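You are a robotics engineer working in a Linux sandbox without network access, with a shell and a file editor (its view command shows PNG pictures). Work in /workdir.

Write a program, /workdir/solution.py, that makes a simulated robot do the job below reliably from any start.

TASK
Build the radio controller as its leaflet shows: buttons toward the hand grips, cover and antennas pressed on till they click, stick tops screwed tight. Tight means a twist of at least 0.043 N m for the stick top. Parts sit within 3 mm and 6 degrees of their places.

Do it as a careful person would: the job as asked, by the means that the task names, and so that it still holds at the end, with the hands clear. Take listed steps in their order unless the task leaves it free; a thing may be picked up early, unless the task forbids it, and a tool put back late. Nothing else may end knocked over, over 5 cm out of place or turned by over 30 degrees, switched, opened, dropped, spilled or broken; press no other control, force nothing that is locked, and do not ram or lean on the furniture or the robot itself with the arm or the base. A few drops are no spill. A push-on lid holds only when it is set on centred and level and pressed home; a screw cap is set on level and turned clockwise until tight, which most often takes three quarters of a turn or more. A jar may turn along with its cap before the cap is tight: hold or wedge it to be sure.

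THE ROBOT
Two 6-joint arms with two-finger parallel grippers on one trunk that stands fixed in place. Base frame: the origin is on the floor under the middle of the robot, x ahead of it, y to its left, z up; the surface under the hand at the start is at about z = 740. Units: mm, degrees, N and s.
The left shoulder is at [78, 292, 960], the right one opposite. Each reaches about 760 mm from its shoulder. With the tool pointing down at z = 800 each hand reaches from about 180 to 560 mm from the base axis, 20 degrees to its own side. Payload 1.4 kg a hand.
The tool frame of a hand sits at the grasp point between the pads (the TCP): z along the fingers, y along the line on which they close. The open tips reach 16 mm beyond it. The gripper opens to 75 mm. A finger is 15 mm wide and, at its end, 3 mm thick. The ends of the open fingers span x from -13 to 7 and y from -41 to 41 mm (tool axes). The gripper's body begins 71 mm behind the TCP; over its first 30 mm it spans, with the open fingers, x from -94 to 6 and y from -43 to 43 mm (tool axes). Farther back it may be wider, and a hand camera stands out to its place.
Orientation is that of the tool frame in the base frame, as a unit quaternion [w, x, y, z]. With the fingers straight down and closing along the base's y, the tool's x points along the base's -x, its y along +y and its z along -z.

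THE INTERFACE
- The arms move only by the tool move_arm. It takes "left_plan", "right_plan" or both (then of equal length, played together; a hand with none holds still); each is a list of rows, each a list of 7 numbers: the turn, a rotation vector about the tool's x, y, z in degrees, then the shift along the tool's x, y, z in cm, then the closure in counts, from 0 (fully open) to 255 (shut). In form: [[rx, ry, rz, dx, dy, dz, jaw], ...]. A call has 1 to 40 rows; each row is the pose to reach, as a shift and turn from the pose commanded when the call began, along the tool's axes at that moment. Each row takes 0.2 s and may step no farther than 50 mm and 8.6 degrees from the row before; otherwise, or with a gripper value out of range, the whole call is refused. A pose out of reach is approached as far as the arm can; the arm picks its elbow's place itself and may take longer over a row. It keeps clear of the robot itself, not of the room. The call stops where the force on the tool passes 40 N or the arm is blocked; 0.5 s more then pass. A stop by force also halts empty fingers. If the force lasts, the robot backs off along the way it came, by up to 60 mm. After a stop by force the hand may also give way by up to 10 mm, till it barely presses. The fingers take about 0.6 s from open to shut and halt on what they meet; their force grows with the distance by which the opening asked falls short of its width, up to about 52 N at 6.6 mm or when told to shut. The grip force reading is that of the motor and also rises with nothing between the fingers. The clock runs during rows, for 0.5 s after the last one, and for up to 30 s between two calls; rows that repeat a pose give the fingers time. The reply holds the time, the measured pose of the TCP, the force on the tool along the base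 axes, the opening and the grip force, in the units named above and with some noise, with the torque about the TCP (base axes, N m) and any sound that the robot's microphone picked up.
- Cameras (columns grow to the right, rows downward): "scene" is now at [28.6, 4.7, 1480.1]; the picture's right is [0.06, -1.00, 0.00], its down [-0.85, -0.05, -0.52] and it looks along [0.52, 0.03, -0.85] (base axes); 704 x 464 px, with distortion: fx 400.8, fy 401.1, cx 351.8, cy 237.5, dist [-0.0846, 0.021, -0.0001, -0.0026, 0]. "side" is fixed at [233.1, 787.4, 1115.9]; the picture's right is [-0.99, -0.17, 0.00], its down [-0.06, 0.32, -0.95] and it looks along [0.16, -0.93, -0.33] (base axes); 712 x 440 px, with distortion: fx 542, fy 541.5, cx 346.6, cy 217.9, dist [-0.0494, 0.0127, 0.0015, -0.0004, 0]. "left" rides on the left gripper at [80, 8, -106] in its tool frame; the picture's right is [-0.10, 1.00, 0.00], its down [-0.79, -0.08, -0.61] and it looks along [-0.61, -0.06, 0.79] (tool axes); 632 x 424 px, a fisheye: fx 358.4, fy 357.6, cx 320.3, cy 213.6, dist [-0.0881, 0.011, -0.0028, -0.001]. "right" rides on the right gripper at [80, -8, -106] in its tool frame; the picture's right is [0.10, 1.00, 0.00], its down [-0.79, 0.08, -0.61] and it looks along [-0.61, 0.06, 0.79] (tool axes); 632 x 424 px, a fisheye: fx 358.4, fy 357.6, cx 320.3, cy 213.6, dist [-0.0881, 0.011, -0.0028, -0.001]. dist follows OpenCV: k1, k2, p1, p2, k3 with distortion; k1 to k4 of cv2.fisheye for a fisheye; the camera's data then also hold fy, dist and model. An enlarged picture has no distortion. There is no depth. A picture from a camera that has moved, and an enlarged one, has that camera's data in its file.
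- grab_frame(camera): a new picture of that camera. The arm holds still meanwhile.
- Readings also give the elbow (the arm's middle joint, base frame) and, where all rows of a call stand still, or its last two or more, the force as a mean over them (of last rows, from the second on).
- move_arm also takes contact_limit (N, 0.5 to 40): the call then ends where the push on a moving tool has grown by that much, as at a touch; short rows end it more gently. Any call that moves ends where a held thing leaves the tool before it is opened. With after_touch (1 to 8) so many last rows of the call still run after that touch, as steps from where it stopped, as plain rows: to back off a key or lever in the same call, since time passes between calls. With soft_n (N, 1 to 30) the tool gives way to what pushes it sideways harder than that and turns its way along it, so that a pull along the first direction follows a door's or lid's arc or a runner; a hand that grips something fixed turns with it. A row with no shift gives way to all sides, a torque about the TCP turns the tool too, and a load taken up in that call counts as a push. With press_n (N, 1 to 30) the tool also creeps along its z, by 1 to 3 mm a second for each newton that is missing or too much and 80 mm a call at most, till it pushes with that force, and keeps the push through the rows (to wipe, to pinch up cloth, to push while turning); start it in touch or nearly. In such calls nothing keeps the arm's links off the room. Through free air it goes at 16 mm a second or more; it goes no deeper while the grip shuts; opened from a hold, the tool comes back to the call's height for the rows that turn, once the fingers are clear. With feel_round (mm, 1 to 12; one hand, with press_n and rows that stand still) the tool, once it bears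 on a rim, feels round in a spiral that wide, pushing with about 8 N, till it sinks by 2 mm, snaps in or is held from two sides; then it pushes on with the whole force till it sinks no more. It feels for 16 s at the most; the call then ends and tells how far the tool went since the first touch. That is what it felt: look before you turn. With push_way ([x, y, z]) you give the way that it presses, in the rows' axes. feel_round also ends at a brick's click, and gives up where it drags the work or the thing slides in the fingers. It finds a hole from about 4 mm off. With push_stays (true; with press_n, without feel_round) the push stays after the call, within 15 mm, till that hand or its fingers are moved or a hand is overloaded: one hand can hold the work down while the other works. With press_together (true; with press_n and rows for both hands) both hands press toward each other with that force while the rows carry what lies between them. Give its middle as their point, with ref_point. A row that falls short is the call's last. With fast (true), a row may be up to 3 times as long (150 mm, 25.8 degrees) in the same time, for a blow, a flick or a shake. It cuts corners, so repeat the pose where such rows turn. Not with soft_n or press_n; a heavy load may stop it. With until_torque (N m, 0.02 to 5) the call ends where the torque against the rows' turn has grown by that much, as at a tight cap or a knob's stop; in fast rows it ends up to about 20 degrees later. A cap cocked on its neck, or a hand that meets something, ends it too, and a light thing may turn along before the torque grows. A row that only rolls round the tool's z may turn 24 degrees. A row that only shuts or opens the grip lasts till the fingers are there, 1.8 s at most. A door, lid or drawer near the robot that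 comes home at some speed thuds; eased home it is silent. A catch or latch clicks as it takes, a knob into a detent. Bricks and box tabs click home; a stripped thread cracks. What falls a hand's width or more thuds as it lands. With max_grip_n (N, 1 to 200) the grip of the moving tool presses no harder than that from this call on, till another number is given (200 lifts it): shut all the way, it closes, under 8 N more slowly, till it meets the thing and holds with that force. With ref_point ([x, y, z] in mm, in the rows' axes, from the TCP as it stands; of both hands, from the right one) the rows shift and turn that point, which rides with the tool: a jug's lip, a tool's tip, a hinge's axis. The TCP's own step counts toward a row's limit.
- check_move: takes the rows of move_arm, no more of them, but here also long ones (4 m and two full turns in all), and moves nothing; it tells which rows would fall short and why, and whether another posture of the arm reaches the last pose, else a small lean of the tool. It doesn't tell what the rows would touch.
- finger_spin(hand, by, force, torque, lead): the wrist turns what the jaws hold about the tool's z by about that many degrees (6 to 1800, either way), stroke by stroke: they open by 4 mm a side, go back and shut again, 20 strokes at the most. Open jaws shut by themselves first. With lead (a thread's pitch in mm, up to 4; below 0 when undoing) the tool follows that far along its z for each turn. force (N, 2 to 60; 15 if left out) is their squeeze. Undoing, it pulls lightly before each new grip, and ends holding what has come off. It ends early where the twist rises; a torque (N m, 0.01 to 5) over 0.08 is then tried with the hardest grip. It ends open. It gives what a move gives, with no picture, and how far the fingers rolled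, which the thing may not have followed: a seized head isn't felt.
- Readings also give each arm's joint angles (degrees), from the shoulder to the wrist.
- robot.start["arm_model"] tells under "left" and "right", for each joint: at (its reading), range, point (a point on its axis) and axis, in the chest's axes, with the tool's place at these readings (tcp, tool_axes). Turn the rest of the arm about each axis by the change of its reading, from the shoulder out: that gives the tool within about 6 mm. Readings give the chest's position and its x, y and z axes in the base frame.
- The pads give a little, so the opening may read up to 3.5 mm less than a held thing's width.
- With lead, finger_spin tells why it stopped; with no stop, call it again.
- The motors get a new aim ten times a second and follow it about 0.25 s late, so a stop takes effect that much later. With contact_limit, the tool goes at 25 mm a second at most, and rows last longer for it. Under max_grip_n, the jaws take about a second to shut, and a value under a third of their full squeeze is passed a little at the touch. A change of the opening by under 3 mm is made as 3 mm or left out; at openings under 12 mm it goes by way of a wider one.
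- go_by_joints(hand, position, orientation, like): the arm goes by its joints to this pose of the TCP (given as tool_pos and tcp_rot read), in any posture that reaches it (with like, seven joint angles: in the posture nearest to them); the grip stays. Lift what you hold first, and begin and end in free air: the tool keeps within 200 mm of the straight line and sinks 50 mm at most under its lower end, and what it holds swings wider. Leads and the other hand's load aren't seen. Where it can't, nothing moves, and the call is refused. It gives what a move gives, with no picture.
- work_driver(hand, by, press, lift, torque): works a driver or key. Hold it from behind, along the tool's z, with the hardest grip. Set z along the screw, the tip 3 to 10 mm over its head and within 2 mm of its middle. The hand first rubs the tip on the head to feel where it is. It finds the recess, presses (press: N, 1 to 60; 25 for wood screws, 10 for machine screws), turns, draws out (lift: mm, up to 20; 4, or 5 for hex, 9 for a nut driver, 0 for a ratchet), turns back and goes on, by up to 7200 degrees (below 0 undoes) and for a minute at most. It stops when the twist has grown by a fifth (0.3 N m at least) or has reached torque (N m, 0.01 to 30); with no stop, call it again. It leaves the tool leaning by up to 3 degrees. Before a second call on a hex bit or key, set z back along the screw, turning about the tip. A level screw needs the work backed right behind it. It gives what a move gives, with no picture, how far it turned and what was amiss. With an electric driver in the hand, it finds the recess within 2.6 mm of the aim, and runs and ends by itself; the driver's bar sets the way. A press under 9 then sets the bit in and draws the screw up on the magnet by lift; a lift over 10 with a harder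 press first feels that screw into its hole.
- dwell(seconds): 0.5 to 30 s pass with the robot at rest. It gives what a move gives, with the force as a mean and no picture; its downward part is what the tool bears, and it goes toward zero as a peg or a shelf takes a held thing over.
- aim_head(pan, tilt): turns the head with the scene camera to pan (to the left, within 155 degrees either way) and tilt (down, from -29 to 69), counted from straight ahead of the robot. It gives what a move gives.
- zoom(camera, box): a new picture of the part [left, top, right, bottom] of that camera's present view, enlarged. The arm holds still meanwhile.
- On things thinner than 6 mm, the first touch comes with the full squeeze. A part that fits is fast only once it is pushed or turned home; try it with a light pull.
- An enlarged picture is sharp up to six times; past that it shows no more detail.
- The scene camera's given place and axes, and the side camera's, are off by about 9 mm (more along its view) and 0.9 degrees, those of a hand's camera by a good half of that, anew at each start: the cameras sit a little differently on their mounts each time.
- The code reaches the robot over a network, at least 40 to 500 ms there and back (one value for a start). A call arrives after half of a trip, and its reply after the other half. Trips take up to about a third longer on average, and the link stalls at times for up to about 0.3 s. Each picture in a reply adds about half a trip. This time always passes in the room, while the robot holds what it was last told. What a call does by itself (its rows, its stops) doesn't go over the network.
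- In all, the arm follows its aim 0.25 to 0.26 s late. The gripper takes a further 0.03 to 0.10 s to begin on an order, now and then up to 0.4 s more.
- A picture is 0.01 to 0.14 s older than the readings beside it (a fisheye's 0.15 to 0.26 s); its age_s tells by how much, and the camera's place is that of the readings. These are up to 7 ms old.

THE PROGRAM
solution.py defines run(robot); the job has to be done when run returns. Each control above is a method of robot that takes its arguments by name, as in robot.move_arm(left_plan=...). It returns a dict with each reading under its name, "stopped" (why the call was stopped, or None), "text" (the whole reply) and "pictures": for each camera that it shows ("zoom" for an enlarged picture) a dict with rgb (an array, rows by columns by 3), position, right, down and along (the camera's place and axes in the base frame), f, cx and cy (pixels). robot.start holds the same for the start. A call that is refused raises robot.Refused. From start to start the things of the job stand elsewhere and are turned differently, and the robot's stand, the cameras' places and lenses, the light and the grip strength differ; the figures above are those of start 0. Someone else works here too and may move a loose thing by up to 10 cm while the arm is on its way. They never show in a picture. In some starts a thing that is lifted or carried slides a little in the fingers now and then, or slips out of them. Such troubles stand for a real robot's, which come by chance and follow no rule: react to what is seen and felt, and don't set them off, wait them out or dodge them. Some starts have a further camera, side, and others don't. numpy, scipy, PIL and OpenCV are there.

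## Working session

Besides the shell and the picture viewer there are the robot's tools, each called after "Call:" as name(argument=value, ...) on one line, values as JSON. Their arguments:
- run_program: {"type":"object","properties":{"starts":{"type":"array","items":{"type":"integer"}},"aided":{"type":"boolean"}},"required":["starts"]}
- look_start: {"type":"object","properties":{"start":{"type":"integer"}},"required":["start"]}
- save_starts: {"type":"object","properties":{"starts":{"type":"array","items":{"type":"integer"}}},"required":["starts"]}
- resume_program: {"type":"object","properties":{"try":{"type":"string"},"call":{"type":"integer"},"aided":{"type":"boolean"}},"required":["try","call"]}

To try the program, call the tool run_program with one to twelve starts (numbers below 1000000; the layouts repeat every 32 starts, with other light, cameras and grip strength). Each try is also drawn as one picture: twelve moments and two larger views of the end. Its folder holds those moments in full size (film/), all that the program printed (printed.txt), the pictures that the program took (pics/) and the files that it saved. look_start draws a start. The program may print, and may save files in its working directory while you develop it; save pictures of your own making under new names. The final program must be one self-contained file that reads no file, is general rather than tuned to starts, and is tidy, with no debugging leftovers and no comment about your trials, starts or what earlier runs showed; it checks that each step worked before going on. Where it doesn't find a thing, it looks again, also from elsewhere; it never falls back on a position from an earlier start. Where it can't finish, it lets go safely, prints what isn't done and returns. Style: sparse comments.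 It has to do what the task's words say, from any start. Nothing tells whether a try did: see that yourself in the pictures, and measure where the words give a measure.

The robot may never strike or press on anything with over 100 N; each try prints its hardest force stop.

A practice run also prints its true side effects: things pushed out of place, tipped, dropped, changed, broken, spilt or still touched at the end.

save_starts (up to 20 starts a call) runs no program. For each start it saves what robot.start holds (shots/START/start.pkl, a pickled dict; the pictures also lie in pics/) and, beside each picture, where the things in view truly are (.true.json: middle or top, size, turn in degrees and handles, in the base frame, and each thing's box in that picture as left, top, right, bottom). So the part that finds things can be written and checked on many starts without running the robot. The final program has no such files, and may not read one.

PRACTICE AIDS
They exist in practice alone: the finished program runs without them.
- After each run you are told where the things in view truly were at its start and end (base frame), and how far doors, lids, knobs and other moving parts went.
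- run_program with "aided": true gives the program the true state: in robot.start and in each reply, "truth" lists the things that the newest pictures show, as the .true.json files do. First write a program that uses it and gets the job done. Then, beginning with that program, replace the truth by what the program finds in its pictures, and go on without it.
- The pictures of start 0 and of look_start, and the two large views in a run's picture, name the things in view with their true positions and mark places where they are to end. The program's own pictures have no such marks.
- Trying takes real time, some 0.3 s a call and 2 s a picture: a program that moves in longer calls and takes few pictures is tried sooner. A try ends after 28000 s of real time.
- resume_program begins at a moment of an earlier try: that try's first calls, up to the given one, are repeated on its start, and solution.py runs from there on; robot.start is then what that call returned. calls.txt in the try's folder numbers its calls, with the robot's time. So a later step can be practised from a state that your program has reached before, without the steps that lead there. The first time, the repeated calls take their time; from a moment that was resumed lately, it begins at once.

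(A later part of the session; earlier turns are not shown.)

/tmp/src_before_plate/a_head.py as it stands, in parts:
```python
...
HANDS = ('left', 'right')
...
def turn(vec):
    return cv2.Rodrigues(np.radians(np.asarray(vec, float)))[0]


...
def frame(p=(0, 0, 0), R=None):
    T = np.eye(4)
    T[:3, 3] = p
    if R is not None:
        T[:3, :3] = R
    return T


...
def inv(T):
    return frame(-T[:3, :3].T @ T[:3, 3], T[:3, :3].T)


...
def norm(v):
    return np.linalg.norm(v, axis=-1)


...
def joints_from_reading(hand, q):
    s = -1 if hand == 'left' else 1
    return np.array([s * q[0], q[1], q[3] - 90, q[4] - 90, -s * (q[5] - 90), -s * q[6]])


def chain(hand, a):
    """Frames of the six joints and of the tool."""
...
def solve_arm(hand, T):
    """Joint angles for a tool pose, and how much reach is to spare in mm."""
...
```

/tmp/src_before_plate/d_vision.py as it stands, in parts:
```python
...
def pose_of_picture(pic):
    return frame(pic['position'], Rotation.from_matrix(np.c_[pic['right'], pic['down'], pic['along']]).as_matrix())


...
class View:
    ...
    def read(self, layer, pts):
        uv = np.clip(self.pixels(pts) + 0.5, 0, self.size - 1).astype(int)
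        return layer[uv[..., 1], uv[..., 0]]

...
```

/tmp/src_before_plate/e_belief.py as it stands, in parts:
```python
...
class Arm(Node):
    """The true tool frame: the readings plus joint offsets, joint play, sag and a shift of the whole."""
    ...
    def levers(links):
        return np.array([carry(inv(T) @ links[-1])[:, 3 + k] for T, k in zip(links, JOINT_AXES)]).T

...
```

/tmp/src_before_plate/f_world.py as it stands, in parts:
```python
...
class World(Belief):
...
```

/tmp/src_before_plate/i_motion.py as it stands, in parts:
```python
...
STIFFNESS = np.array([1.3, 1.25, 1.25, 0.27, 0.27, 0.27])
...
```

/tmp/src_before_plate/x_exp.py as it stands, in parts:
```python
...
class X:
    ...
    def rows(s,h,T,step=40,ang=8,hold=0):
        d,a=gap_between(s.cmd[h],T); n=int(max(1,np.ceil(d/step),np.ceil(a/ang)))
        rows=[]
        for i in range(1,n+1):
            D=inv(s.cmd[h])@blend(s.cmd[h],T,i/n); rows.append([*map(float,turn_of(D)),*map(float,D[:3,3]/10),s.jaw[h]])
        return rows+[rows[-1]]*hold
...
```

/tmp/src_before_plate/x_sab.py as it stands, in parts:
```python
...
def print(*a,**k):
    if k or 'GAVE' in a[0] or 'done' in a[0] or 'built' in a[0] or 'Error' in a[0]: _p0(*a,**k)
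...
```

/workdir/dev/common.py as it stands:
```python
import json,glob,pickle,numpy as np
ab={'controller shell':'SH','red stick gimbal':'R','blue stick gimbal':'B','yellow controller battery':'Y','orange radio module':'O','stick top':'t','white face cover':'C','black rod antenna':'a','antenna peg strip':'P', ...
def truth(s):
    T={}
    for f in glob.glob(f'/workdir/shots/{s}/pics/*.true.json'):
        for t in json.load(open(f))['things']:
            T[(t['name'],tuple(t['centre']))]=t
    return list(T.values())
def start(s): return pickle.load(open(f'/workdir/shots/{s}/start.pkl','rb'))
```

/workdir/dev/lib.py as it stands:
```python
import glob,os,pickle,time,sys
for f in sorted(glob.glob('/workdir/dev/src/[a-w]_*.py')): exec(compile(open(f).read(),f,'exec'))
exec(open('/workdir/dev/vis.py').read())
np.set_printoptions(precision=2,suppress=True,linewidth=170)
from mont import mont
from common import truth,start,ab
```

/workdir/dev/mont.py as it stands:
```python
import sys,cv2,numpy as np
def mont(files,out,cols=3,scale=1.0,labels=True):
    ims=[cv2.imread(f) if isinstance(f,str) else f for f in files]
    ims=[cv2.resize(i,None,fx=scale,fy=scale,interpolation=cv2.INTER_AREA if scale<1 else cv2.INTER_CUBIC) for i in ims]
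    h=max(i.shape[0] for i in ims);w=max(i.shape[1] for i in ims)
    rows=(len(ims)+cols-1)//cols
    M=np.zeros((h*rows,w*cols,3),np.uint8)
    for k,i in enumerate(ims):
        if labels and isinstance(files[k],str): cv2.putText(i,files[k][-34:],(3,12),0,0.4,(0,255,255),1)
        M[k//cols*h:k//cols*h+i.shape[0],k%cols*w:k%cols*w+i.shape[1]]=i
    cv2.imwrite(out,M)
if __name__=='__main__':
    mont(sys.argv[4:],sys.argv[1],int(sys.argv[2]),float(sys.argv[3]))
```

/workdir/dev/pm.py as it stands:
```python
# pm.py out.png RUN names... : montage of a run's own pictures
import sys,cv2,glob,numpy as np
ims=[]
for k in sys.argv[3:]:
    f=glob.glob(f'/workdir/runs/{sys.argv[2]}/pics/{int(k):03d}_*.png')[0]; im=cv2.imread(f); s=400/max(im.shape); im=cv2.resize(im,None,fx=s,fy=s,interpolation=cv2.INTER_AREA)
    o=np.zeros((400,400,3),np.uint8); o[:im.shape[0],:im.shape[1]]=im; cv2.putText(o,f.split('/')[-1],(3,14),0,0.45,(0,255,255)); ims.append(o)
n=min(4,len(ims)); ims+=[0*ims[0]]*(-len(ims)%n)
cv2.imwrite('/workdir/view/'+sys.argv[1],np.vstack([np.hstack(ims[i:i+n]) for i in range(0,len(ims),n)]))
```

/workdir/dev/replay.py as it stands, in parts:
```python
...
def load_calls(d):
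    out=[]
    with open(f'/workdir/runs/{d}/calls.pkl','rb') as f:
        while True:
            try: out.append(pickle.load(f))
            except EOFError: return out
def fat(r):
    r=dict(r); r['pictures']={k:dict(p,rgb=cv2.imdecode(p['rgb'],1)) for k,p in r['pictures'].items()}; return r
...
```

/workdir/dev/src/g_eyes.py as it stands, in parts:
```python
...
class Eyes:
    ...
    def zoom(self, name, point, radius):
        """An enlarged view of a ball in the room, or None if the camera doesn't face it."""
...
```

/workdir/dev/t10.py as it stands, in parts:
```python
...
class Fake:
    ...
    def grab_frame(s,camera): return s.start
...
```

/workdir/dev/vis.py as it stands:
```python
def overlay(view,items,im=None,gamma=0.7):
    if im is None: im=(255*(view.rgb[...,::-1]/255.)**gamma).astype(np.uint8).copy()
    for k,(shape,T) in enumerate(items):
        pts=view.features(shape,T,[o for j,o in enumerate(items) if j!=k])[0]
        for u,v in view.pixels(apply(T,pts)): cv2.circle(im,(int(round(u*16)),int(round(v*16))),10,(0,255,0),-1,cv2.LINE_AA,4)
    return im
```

```bash
cd /workdir/dev; cat > t57.py <<'EOF'
exec(open('lib.py').read()); exec(open('replay.py').read())
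def lead(h,r):
    q=joints_from_reading(h,r[h+'_joint angles']); L=chain(h,q); R=L[-1][:3,:3]; J=Arm.levers(L)
    return -(np.degrees(J[:3].T@(R.T@r[h+'_force']))/1000+J[3:].T@(R.T@r[h+'_moment']))/STIFFNESS
rows_=[]
for d in sorted(glob.glob('/workdir/runs/024_*')+glob.glob('/workdir/runs/026_*')):
    C=load_calls(os.path.basename(d)); st=C[0][2]
    T={h:chain(h,joints_from_reading(h,st[h+'_joint angles']))[-1] for h in HANDS}; D=[]
    for k,(n,arg,r) in enumerate(C):
        if n!='move_arm' or isinstance(r,str): continue
        h='left' if 'left_plan' in arg else 'right'; w=arg[h+'_plan'][-1]; T[h]=T[h]@frame(np.array(w[3:6])*10,turn(w[:3]))
        q=joints_from_reading(h,r[h+'_joint angles']); aim,sp=solve_arm(h,T[h])
        if 'out of reach' in r['text'] or (d.endswith('217') and k>584): print(k,(aim-q).round(1),lead(h,r).round(1)); continue
        D.append(np.r_[aim-q,lead(h,r),sp,norm(r[h+'_force'])])
    D=np.array(D); rows_.append(D); ok=D[:,12]>20; big=ok&(D[:,13]>8)
    print(os.path.basename(d),'res free',(D[ok&~big,:6]-D[ok&~big,6:12]).std(0),'raw',D[ok&~big,:6].std(0),'press',np.sqrt(((D[big,:6]-D[big,6:12])**2).mean(0)))
D=np.vstack(rows_); 
for lo,hi in ((0,4),(4,6),(6,10),(10,20),(20,50),(50,500)):
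    m=(D[:,12]>lo)&(D[:,12]<=hi); print(lo,hi,m.sum(),'res',(D[m,:6]-D[m,6:12]).std(0),'max',np.abs(D[m,:6]-D[m,6:12]).max(0))
EOF
python t57.py; for d in ../runs/02[346]_*; do grep -A1 "heard: snap" $d/log.txt | grep -o "press [0-9]*" | tr '\n' ' '; echo; done | sort | uniq -c
```

```text
024_start160 res free [0.22 0.48 0.55 1.89 0.37 0.4 ] raw [0.12 0.48 0.38 0.37 0.21 0.3 ] press [0.35 0.82 0.81 3.47 0.42 0.45]
024_start162 res free [0.21 0.45 0.57 1.76 0.4  0.38] raw [0.16 0.4  0.38 0.38 0.33 0.31] press [0.35 0.51 0.87 3.13 0.99 0.54]
024_start164 res free [0.21 0.44 0.59 1.55 0.4  0.43] raw [0.15 0.44 0.39 0.38 0.22 0.38] press [0.22 0.54 0.54 2.08 0.81 0.36]
024_start166 res free [0.24 0.48 0.63 2.03 0.4  0.46] raw [0.17 0.44 0.32 0.33 0.23 0.33] press [0.21 0.77 0.84 2.92 0.67 0.25]
024_start168 res free [0.21 0.4  0.57 1.42 0.42 0.35] raw [0.14 0.44 0.34 0.37 0.28 0.3 ] press [0.21 0.41 0.31 0.92 0.41 0.11]
024_start169 res free [0.23 0.45 0.5  1.6  0.42 0.38] raw [0.18 0.41 0.34 0.33 0.27 0.34] press [0.22 0.38 0.57 1.51 0.7  0.31]
024_start170 res free [0.24 0.47 0.65 1.98 0.41 0.43] raw [0.15 0.43 0.39 0.39 0.27 0.31] press [0.35 0.92 1.31 4.69 0.66 0.7 ]
024_start172 res free [0.25 0.53 0.61 2.22 0.4  0.41] raw [0.14 0.46 0.37 0.34 0.27 0.29] press [0.54 0.97 1.41 4.87 0.92 0.62]
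024_start173 res free [0.2  0.41 0.42 1.17 0.42 0.34] raw [0.15 0.43 0.32 0.35 0.2  0.3 ] press [0.17 0.31 0.5  1.1  0.86 0.41]
024_start175 res free [0.21 0.44 0.55 1.57 0.45 0.4 ] raw [0.13 0.44 0.3  0.36 0.31 0.34] press [0.3  0.78 1.3  4.21 0.48 0.3 ]
024_start186 res free [0.21 0.51 0.55 1.72 0.42 0.39] raw [0.16 0.49 0.39 0.35 0.26 0.32] press [0.17 0.78 0.72 3.62 0.34 0.36]
024_start188 res free [0.18 0.38 0.43 1.25 0.42 0.33] raw [0.13 0.4  0.24 0.35 0.25 0.29] press [0.17 0.51 0.67 1.32 0.66 0.25]
026_start11 res free [0.2  0.42 0.5  1.65 0.38 0.44] raw [0.15 0.41 0.33 0.31 0.22 0.37] press [0.29 0.73 1.   3.43 0.64 0.28]
585 [-0.   5.7  3.4  5.1  2.5 -0.2] [ 0.2  5.2  2.6  1.7  2.2 -0.3]
586 [-0.   5.7  3.4  5.1  2.5 -0.2] [-0.2  5.4  2.7  2.   1.4 -0. ]
587 [-0.   5.7  3.4  5.1  2.5 -0.2] [-0.1  5.3  2.9  2.7  1.6 -0.1]
588 [-0.2  3.6  2.6  4.9  1.9  0.2] [-0.1  3.5  2.2  2.7  0.5  0.2]
589 [-0.5 -3.1 -8.2 25.   2.6  0.5] [0.  3.5 1.9 1.7 0.9 0.1]
590 [-0.5 -3.1 -8.2 25.   2.6  0.5] [0.  3.8 2.3 2.7 0.9 0.1]
591 [ -0.4  -2.8 -15.7  22.3   0.8   0.4] [ 0.1 -0.   0.2  0.9  0.1  0.2]
026_start217 res free [0.23 0.46 0.6  1.77 0.39 0.41] raw [0.17 0.45 0.41 0.35 0.23 0.33] press [0.2  0.7  1.45 4.37 0.55 0.5 ]
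026_start22 res free [0.2  0.4  0.5  1.45 0.42 0.37] raw [0.14 0.42 0.31 0.38 0.24 0.32] press [0.2  0.32 0.78 2.83 0.92 0.41]
026_start25 res free [0.2  0.47 0.54 1.87 0.42 0.42] raw [0.12 0.43 0.31 0.3  0.24 0.33] press [0.26 0.93 1.05 5.55 0.4  0.61]
026_start3 res free [0.2  0.37 0.42 1.4  0.4  0.38] raw [0.15 0.37 0.28 0.31 0.27 0.33] press [0.27 0.44 0.72 3.   0.36 0.62]
026_start31 res free [0.21 0.47 0.55 1.67 0.38 0.39] raw [0.13 0.46 0.3  0.36 0.21 0.28] press [0.2  0.44 0.63 1.92 0.8  0.29]
0 4 7 res [0.2  1.23 1.76 2.82 0.47 0.33] max [0.35 2.81 2.83 7.31 1.   0.61]
4 6 57 res [0.27 1.04 1.82 4.06 0.33 0.34] max [0.79 2.8  5.37 9.1  0.82 1.29]
6 10 59 res [0.36 1.03 1.55 4.24 0.5  0.61] max [ 1.1   2.73  4.19 10.05  2.02  1.61]
10 20 219 res [0.36 0.91 1.06 4.01 0.58 0.59] max [ 1.41  3.04  2.81 10.54  2.3   1.72]
20 50 905 res [0.27 0.6  0.87 2.87 0.4  0.44] max [1.11 1.95 2.87 8.65 2.12 1.62]
50 500 5625 res [0.21 0.43 0.5  1.48 0.42 0.39] max [0.91 1.81 2.34 6.28 1.82 1.92]
      5 press 16 press 16 press 16 
     25 press 22 press 16 press 16 
```

```bash
cd /workdir; cat > solution.py <<'EOF'
import pickle
def run(robot):
    pickle.dump(robot.start, open('start.pkl', 'wb'))
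    print([t for t in robot.start['text'].split('\n') if not t.startswith(('right', 'chest', 'head'))])
    robot.grab_frame(camera='left')
    robot.zoom(camera='scene', box=[260, 200, 460, 380])
    robot.grab_frame(camera='side')
    for _ in range(3):
        r = robot.dwell(seconds=0.5)
        print(r['left_tool_pos'], r['left_force'], r['left_joint angles'])
    robot.grab_frame(camera='left')
    robot.zoom(camera='scene', box=[260, 200, 460, 380])
EOF
```

```text
(no output)
```

Call:
resume_program(try="025_start217", call=558)

```text
start 217: the program ran to its end; ended at 1128 s after 8 calls; force stops 0; side effects: rc antenna1 is still touched; picture: runs/027_start217/film.png
truly, at the start (base frame, mm): controller shell middle [400.0, 120.0, 752.0], turned 179.0 degrees; red stick gimbal middle [280.0, 205.0, 762.0], turned -114.0 degrees; blue stick gimbal middle [260.0, 318.0, 762.0], turned 69.0 degrees; yellow controller battery middle [483.0, -186.0, 750.0], turned 12.0 degrees; orange radio module middle [431.0, -79.0, 753.0], turned -4.0 degrees; stick top middle [497.0, 15.0, 749.0], turned 111.0 degrees; stick top middle [479.0, -102.0, 749.0], turned 159.0 degrees; white face cover middle [301.0, -17.0, 747.0], turned -40.0 degrees; black rod antenna middle [580.0, 85.0, 790.0], turned -66.0 degrees; black rod antenna middle [602.0, 36.0, 790.0], turned -66.0 degrees; radio controller leaflet middle [638.0, 244.0, 873.0], turned -41.0 degrees; brass thumb nut middle [197.0, 494.0, 746.0], turned -45.0 degrees; antenna peg strip middle [591.0, 60.0, 748.0], turned -66.0 degrees; brass thumb nut middle [243.0, 540.0, 746.0], turned -45.0 degrees; red dust cap middle [296.0, 593.0, 747.0], turned -45.0 degrees
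truly, at the end (base frame, mm): controller shell middle [364.0, 135.0, 752.0], turned 158.0 degrees; red stick gimbal middle [406.0, 115.0, 767.0], turned -112.0 degrees; blue stick gimbal middle [320.0, 149.0, 767.0], turned -22.0 degrees; orange radio module middle [348.0, 91.0, 762.0], turned -21.0 degrees; stick top middle [406.0, 115.0, 790.0], turned -31.0 degrees; stick top middle [320.0, 149.0, 790.0], turned -57.0 degrees; white face cover middle [363.0, 132.0, 763.0], turned 158.0 degrees; black rod antenna middle [397.0, 72.0, 798.0], turned -55.0 degrees; black rod antenna middle [323.0, 97.0, 815.0], turned -51.0 degrees; antenna peg strip middle [591.0, 60.0, 748.0], turned -66.0 degrees; radio controller leaflet middle [638.0, 244.0, 873.0], turned -41.0 degrees; brass thumb nut middle [197.0, 494.0, 746.0], turned -45.0 degrees
['t: 1120.8', 'left_tool_pos: [353.4, 87.7, 823.6]', 'left_tcp_rot: [0.285, 0.122, 0.95, -0.032]', 'left_force: [-2.2, 1.9, 1.2]', 'left_moment: [-0.04, -0.05, -0.01]', 'left_finger_gap: 11.6', 'left_grip_force: 53.9', 'left_joint angles: [39.8, 14.2, 0.0, 130.6, 4.6, 104.0, 21.4]', 'left_elbow: [125.0, 245.9, 1216.0]', "left joints allow a turn about the tool's z of: [140.0, -100.0]"]
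[328.5, 107.7, 807.0] [-3.9, 3.9, 0.7] [39.8, 14.8, 0.0, 132.1, 9.6, 103.9, 21.4]
[328.5, 107.4, 807.0] [-4.5, 4.2, 0.8] [39.8, 14.8, 0.0, 132.1, 9.6, 103.8, 21.4]
[328.4, 107.2, 807.1] [-4.3, 5.0, 0.3] [39.8, 14.8, 0.0, 132.0, 9.6, 103.8, 21.4]
```

```bash
cd /workdir/dev; ls ../runs/027_start217/pics | grep png | tr '\n' ' '; ls ../runs/027_start217/film; python pm.py f217b.png 027_start217 $(ls ../runs/027_start217/pics | grep png | cut -c1-3 | tail -5); python -c "
import pickle; r=pickle.load(open('../runs/027_start217/start.pkl','rb')); print(r['text'])"
```

```text
619_left.png 620_zoom.png 621_side.png 625_left.png 626_zoom.png 00_0s.png
01_35s.png
02_83s.png
03_122s.png
04_172s.png
05_239s.png
06_372s.png
07_531s.png
08_662s.png
09_780s.png
10_965s.png
11_1128s.png
t: 1120.8
left_tool_pos: [353.4, 87.7, 823.6]
left_tcp_rot: [0.285, 0.122, 0.95, -0.032]
left_force: [-2.2, 1.9, 1.2]
left_moment: [-0.04, -0.05, -0.01]
left_finger_gap: 11.6
left_grip_force: 53.9
left_joint angles: [39.8, 14.2, 0.0, 130.6, 4.6, 104.0, 21.4]
left_elbow: [125.0, 245.9, 1216.0]
right_tool_pos: [270.9, -260.3, 969.8]
right_tcp_rot: [-0.012, -0.055, 0.998, 0.021]
right_force: [0.6, -0.2, 0.5]
right_moment: [-0.03, 0.02, -0.04]
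right_finger_gap: 25.3
right_grip_force: 0.0
right_joint angles: [8.2, -1.9, 0.0, 109.0, 74.0, 87.4, 1.9]
right_elbow: [71.0, -298.0, 1224.0]
left joints allow a turn about the tool's z of: [140.0, -100.0]
chest position: [0.0, -0.0, 959.9]
chest axes: [[1.0, 0.0, 0.0], [0.0, 1.0, 0.0], [0.0, 0.0, 1.0]]
```

View /workdir/view/f217b.png

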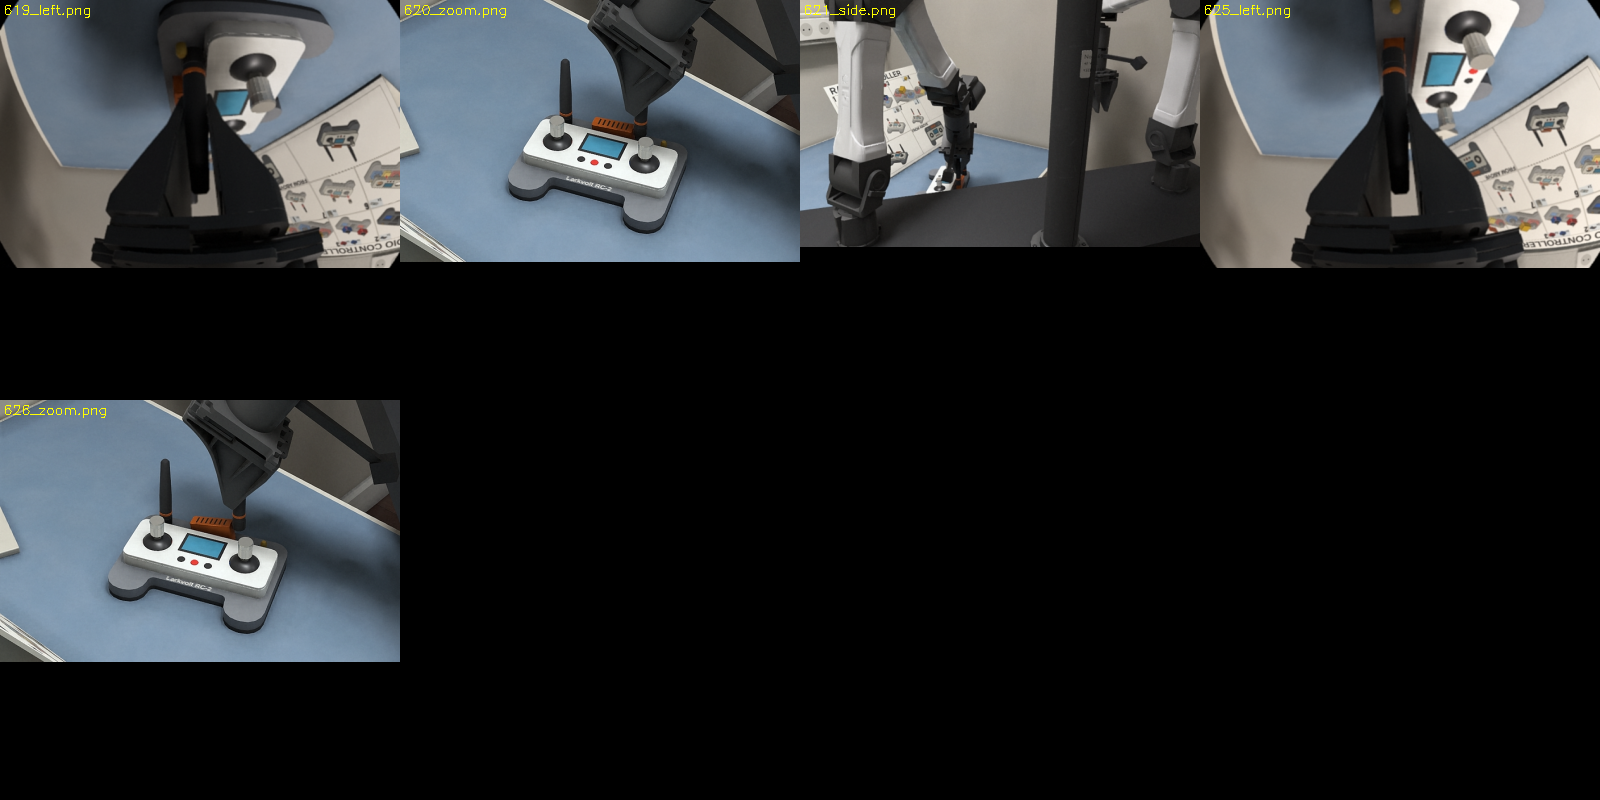

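View /workdir/runs/027_start217/film.png

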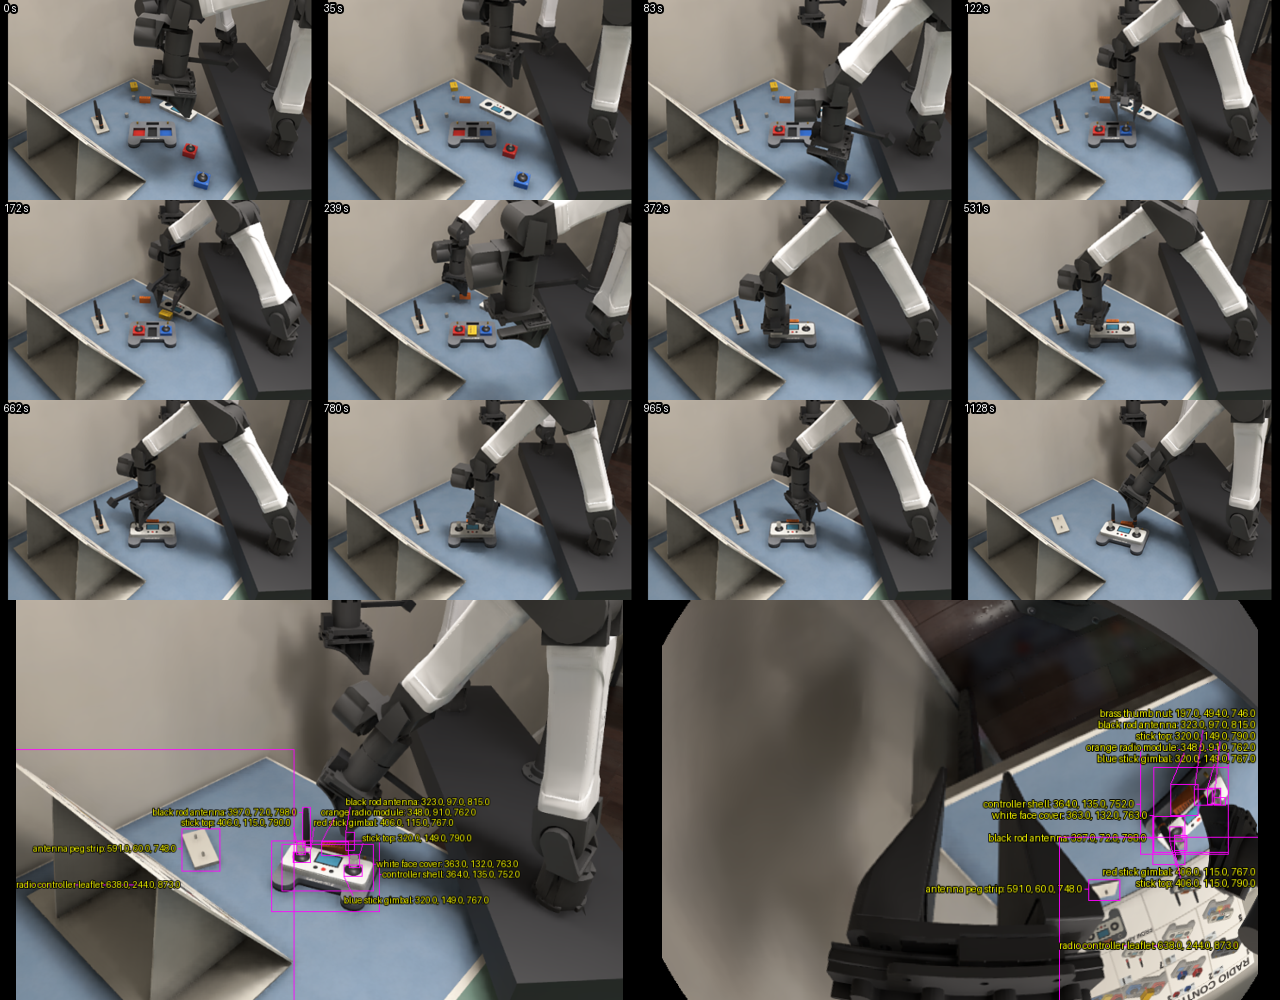

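```bash
cd /workdir/dev; cat ../runs/027_start217/calls.txt | tail -10; cat > t58.py <<'EOF'
exec(open('lib.py').read()); exec(open('replay.py').read())
import json
st=fat(load_calls('026_start217')[0][2]); w=World(st); M=w.cameras['left'].T
for k in ('619_left','625_left'):
    pic=json.load(open(f'../runs/027_start217/pics/{k}.json')); T=pose_of_picture(pic)@inv(M); print(k,T[:3,3],solve_arm('left',T),pic['age_s'])
print([j['range'] for j in st['arm_model']['left']['joints']] if 'joints' in st['arm_model']['left'] else st['arm_model']['left'].keys())
# swings after travels in all logged runs
out=[]
for d in sorted(glob.glob('/workdir/runs/02[0346]_*')):
    C=load_calls(os.path.basename(d)); st=C[0][2]; last={h:joints_from_reading(h,st[h+'_joint angles']) for h in HANDS}; prev=None
    for k,(n,arg,r) in enumerate(C):
        if n!='move_arm' or isinstance(r,str): prev=None; continue
        h='left' if 'left_plan' in arg else 'right'; rows=arg[h+'_plan']; q=joints_from_reading(h,r[h+'_joint angles'])
        if prev and prev[0]==h and len(rows)==1 and np.abs(rows[0][:6]).max()<1e-6 and len(prev[1])>1:
            T0=chain(h,prev[2])[-1]; Q=np.array([prev[2]]+[solve_arm(h,T0@frame(np.array(x[3:6])*10,turn(x[:3])))[0] for x in prev[1]]); V=np.diff(np.vstack([Q[:1],Q,Q[-1:]]),axis=0)
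            out.append((norm(chain(h,q)[-1][:3,3]-chain(h,last[h])[-1][:3,3]),os.path.basename(d),k,h,len(prev[1]),round(solve_arm(h,T0)[1]),round(solve_arm(h,chain(h,q)[-1])[1]),np.abs(V).max(0).round(0),np.abs(np.diff(V,axis=0)).max(0).round(0),(q-last[h]).round(1)))
        prev=(h,rows,last[h]); last[h]=q
out.sort(key=lambda o:-o[0]); print(len(out),np.percentile([o[0] for o in out],(50,90,99)))
for o in out[:14]: print('%.0f'%o[0],*o[1:])
pickle.dump(out,open('/tmp/swings.pkl','wb'))
EOF
python t58.py
```

```text
557 1114.9 s zoom
558 1120.8 s move_arm
559 1121.1 s grab_frame
560 1121.7 s zoom
561 1122.3 s grab_frame
562 1123.9 s dwell
563 1125.3 s dwell
564 1126.7 s dwell
565 1127.0 s grab_frame
566 1127.6 s zoom
619_left [345.26  94.46 816.57] (array([-39.79,  14.37,  41.58, -84.51,  13.96,  21.33]), np.float64(249.48687579230187)) 0.171
625_left [328.45 106.73 806.85] (array([-39.94,  15.41,  41.04, -79.09,  13.81,  21.35]), np.float64(247.37412444434273)) 0.182
dict_keys(['at', 'range', 'point', 'axis', 'slides', 'tcp', 'tool_axes'])
1352 [0.46 1.3  4.8 ]
19 020_start25 522 left 7 114 3 [ 1.  9. 16.  5.  2.  4.] [ 1.  6. 12.  5.  2.  3.] [0.  1.6 0.2 0.6 0.  0. ]
9 020_start9 253 left 12 162 8 [ 0.  8. 15.  4.  1.  6.] [0. 7. 8. 6. 1. 5.] [ 0.   0.  -1.2  0.  -0.1  0. ]
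7 024_start172 534 right 16 172 5 [ 2.  7. 13.  4.  1.  0.] [1. 4. 9. 3. 1. 0.] [0.  0.2 0.6 0.1 0.1 0. ]
7 026_start217 499 left 16 165 11 [1. 4. 8. 6. 1. 6.] [1. 6. 6. 7. 1. 6.] [ 0.   0.  -0.5 -0.9  0.   0. ]
6 020_start25 491 left 16 163 10 [1. 4. 8. 6. 1. 6.] [1. 5. 5. 7. 1. 6.] [ 0.   0.  -0.4 -1.   0.   0. ]
6 023_start147 594 left 18 206 3 [ 0.  6. 10.  3.  1.  7.] [0. 5. 6. 5. 1. 6.] [ 0.   0.7 -0.2  0.2  0.   0. ]
6 026_start217 514 left 10 21 122 [ 2.  6. 12.  5.  4.  8.] [ 1.  5. 14.  8.  4.  7.] [-0.1  0.2 -1.1  0.3  0.1  0. ]
6 024_start164 598 right 14 171 14 [ 2.  7. 12.  4.  1.  2.] [ 1.  6. 11.  5.  1.  2.] [ 0.   0.1  0.8 -0.1  0.1 -0.1]
6 026_start25 566 left 16 10 253 [ 2.  8. 15.  7.  2.  2.] [ 2.  6. 11.  6.  1.  1.] [-0.1  0.2 -1.2  0.8  0.3  0.2]
6 023_start149 280 right 15 158 7 [ 1.  8. 13.  4.  0.  0.] [ 1.  6. 13.  6.  0.  0.] [ 0.   0.  -0.3 -0.9  0.   0. ]
5 020_start2 203 left 11 15 181 [ 0.  9. 17.  8.  1.  2.] [ 0.  7. 16. 10.  0.  2.] [0.  0.1 0.6 0.  0.  0. ]
5 026_start217 540 left 8 105 7 [ 1.  8. 14.  4.  4.  6.] [1. 6. 8. 3. 3. 5.] [ 0.   0.8 -0.5  0.   0.   0. ]
5 026_start217 561 right 15 166 5 [ 2.  7. 10.  4.  0.  0.] [1. 3. 6. 3. 0. 0.] [ 0.   0.1  0.7 -0.3  0.   0. ]
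5 024_start186 288 left 18 165 12 [ 4.  5. 10.  4.  0.  1.] [2. 4. 9. 5. 0. 1.] [-0.1  0.6 -0.2  0.2  0.  -0.1]
```

```bash
cd /workdir/dev; ls; ls src; wc -l src/*; cat mk.sh
```

```text
chk.sh
common.py
e1.py
e2.py
e3.py
e4.py
e5.py
e6.py
e7.py
ed.py
fakeworld.py
fits.pkl
fits2.pkl
jt.py
lg.sh
lib.py
log.txt
mk.sh
mock.py
mont.py
plot.py
pm.py
pmodels.py
replay.py
show.py
snap.py
sol_020.py
sol_023.py
sol_024.py
sol_025.py
src
synth.py
t1.py
t10.py
t11.py
t12.py
t13.py
t14.py
t15.py
t16.py
t17.py
t18.py
t19.py
t2.py
t20.py
t21.py
t22.py
t23.py
t24.py
t25.py
t26.py
t27.py
t28.py
t29.py
t3.py
t30.py
t31.py
t32.py
t33.py
t34.py
t35.py
t36.py
t37.py
t38.py
t39.py
t4.py
t40.py
t41.py
t42.py
t43.py
t44.py
t45.py
t46.py
t47.py
t48.py
t49.py
t5.py
t50.py
t51.py
t52.py
t53.py
t54.py
t55.py
t56.py
t57.py
t58.py
t6.py
t7.py
t8.py
t9.py
tr.py
unused.py
vis.py
a_head.py
b_shapes.py
c_models.py
d_vision.py
e_belief.py
f_world.py
g_eyes.py
h_space.py
i_motion.py
j_plan.py
k_job.py
x_exp.py
x_log.py
x_lose.py
x_run.py
x_sab.py
   148 src/a_head.py
   135 src/b_shapes.py
   204 src/c_models.py
   209 src/d_vision.py
   163 src/e_belief.py
   112 src/f_world.py
   318 src/g_eyes.py
   141 src/h_space.py
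   124 src/i_motion.py
   232 src/j_plan.py
   491 src/k_job.py
    48 src/x_exp.py
    38 src/x_log.py
    12 src/x_lose.py
     4 src/x_run.py
    41 src/x_sab.py
  2420 total
#!/bin/bash
# mk.sh [extra files]: concatenates the sources into solution.py; with no extras the say() lines are left out
cd /workdir/dev
if [ $# = 0 ]; then cat src/[a-w]_*.py | grep -v '^ *say(' > ../solution.py; else cat src/[a-w]_*.py "$@" > ../solution.py; fi
python3 -m py_compile ../solution.py && wc -l ../solution.py; rm -rf ../__pycache__
```

```bash
cd /workdir/dev; cat src/i_motion.py
```

```text
# ------------------------------------------------------------------ motion

# How far a joint's aim has to lead it before it moves, in degrees.
BAND = np.array([0.14, 0.35, 0.31, 0.24, 0.19, 0.19])
# N m for each degree between a joint and its aim.
STIFFNESS = np.array([1.3, 1.25, 1.25, 0.27, 0.27, 0.27])


class Trouble(Exception):
    """Something went wrong that another try may mend."""


class Stuck(Exception):
    """The job can't be finished."""


class Motion:
    """Moves the tools to true poses, keeping track of what the joints were last told."""

    def __init__(self, robot, world):
        self.robot, self.world = robot, world
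        self.aim = {hand: arm.joints for hand, arm in world.arms.items()}
        self.jaw = {hand: 0 for hand in HANDS}
        self.clicks = 0

    def play(self, hand, aims, gap=None, free=True, **options):
        arm, back = self.world.arms[hand], inv(chain(hand, self.aim[hand])[-1])
        if gap is not None:
            self.jaw[hand] = int(np.clip(round(255 * (1 - gap / 75)), 0, 255))
        steps = [back @ chain(hand, a)[-1] for a in aims]
        rows = [[*map(float, turn_of(D)), *map(float, D[:3, 3] / 10), self.jaw[hand]] for D in steps]
        try:
            before, reply = arm.joints, self.robot.move_arm(**{hand + '_plan': rows}, **options)
        except self.robot.Refused as refusal:
            raise Trouble(f'a move of the {hand} arm was refused: {refusal}')
        arm.read(reply)
        self.world.shake(arm, (0.95 if free else 0.5) * np.exp(-np.abs(arm.joints - before).sum() / 40))
        self.clicks += 'snap' in reply['text'] or 'click' in reply['text']
        self.world.bumps += 'leant on' in reply['text']
        self.aim[hand] = aims[-1]
        if reply['stopped'] or 'out of reach' in reply['text']:
            self.aim[hand] = arm.joints
            raise Trouble(f"{hand} arm: {str(reply['stopped'] or 'out of reach').split(';')[0]}")
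        if free:
            # In free air, what the joints miss beyond their friction is the load's weight or an error of the aim.
            miss = arm.joints - functools.reduce(lambda a, aim: np.clip(a, aim - BAND, aim + BAND), aims, before)
            if np.abs(miss).max() > 4.5 or 'leant on' in reply['text']:
                raise Trouble(f'the {hand} arm is held back by something')
            self.aim[hand] = aims[-1] + 0.2 * miss / max(1, np.abs(miss).max())
        return reply

    def settle(self, hand):
        """Wait till the arm has stopped swinging."""
        arm = self.world.arms[hand]
        for _ in range(5):
            before = arm.joints
            self.play(hand, [self.aim[hand]])
            if np.abs(arm.joints - before).max() < 0.45:
                break

    def relax(self, hand):
        self.play(hand, np.linspace(self.aim[hand], self.world.arms[hand].joints, 6)[1:], free=False)

    def leads(self, hand, joints):
        """Aims that make the joints follow a path in spite of their friction."""
        last, side, aims = self.world.arms[hand].joints, 0, []
        for a in joints:
            side, last = np.clip(side + (a - last) / 0.07, -1, 1), a
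            aims.append(a + side * BAND)
        return aims

    def steps(self, hand, poses, pace):
        """Joint angles for rows through the poses, eased at both ends, at up to `pace` mm a row."""
        arm = self.world.arms[hand]
        poses = [arm.pose()] + [arm.within_reach(T) for T in poses]
        lengths = [max(d / pace, angle / 7.5, 1e-6) for d, angle in map(gap_between, poses, poses[1:])]
        marks = np.r_[0, np.cumsum(lengths)]
        n = int(np.ceil(marks[-1] + (1.7 if marks[-1] * pace > 15 else 0)))
        speed = np.minimum(np.minimum(np.arange(n) + 1.3, n - np.arange(n) - 0.2) / 2.6, 1)
        at = np.interp(np.cumsum(speed) / speed.sum() * marks[-1], marks, np.arange(len(poses)))
        return [arm.joints_for(blend(poses[k], poses[k + 1], s - k))[0]
                for s, k in zip(at, np.minimum(at.astype(int), len(poses) - 2))]

    def follow(self, hand, poses, pace=12.0, gap=None, free=True):
        aims = self.leads(hand, self.steps(hand, poses, pace))
        for k in range(0, len(aims), 40):
            self.play(hand, aims[k:k + 40], gap, free)

    def travel(self, hand, goal, gap=None):
        arm, held, space = self.world.arms[hand], self.world.held(hand), Space(self.world, hand)
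        goal, skin = space.eased(goal), gripper_skin(hand, gap or arm.gap)[::2]
        skin = np.vstack([skin, apply(held.T, held.shape.skin())]) if held else skin
        if (path := space.route(goal, skin, gap or arm.gap, bool(held))) is None:
            if arm.pose()[2, 3] < TABLE + 130:
                self.rise(hand, 20)
            raise Trouble(f'the {hand} arm has no clear way')
        self.follow(hand, path, 25 if held else 34, gap)
        self.settle(hand)
        if gap_between(arm.pose(), goal)[0] > 16:
            raise Trouble(f'the {hand} arm falls short of its goal')

    def rise(self, hand, height):
        space = Space(self.world, hand)
        self.follow(hand, [space.eased(raised(space.arm.pose(), h)) for h in np.linspace(0, height, 5)[1:]], 9)

    def grip(self, hand, gap, force=200):
        return self.play(hand, [self.aim[hand]] * (2 if force == 200 else 5), gap, free=False, max_grip_n=force)

    def twist(self, hand, point):
        """Torque in N m that the tool feels about the vertical through a point."""
        reply = self.play(hand, [self.aim[hand]] * 8, free=False)
        lever = (self.world.arms[hand].pose()[:3, 3] - point) / 1000
        return reply[hand + '_moment'][2] + np.cross(lever, reply[hand + '_force'])[2]

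    def press(self, hand, point, force, rows=4):
        """Bear straight down at a point, by aiming each joint as far beyond its place as that force takes."""
        arm = self.world.arms[hand]
        T = arm.pose()
        lever = (carry(inv(T) @ frame(point)) @ arm.levers(arm.links))[2]
        lead = -np.degrees(lever) / 1000 * force / STIFFNESS
        aim = arm.joints + lead + np.clip(lead, -BAND, BAND) * 0.7
        return self.play(hand, np.linspace(self.aim[hand], aim, rows + 1)[1:], free=False)
```

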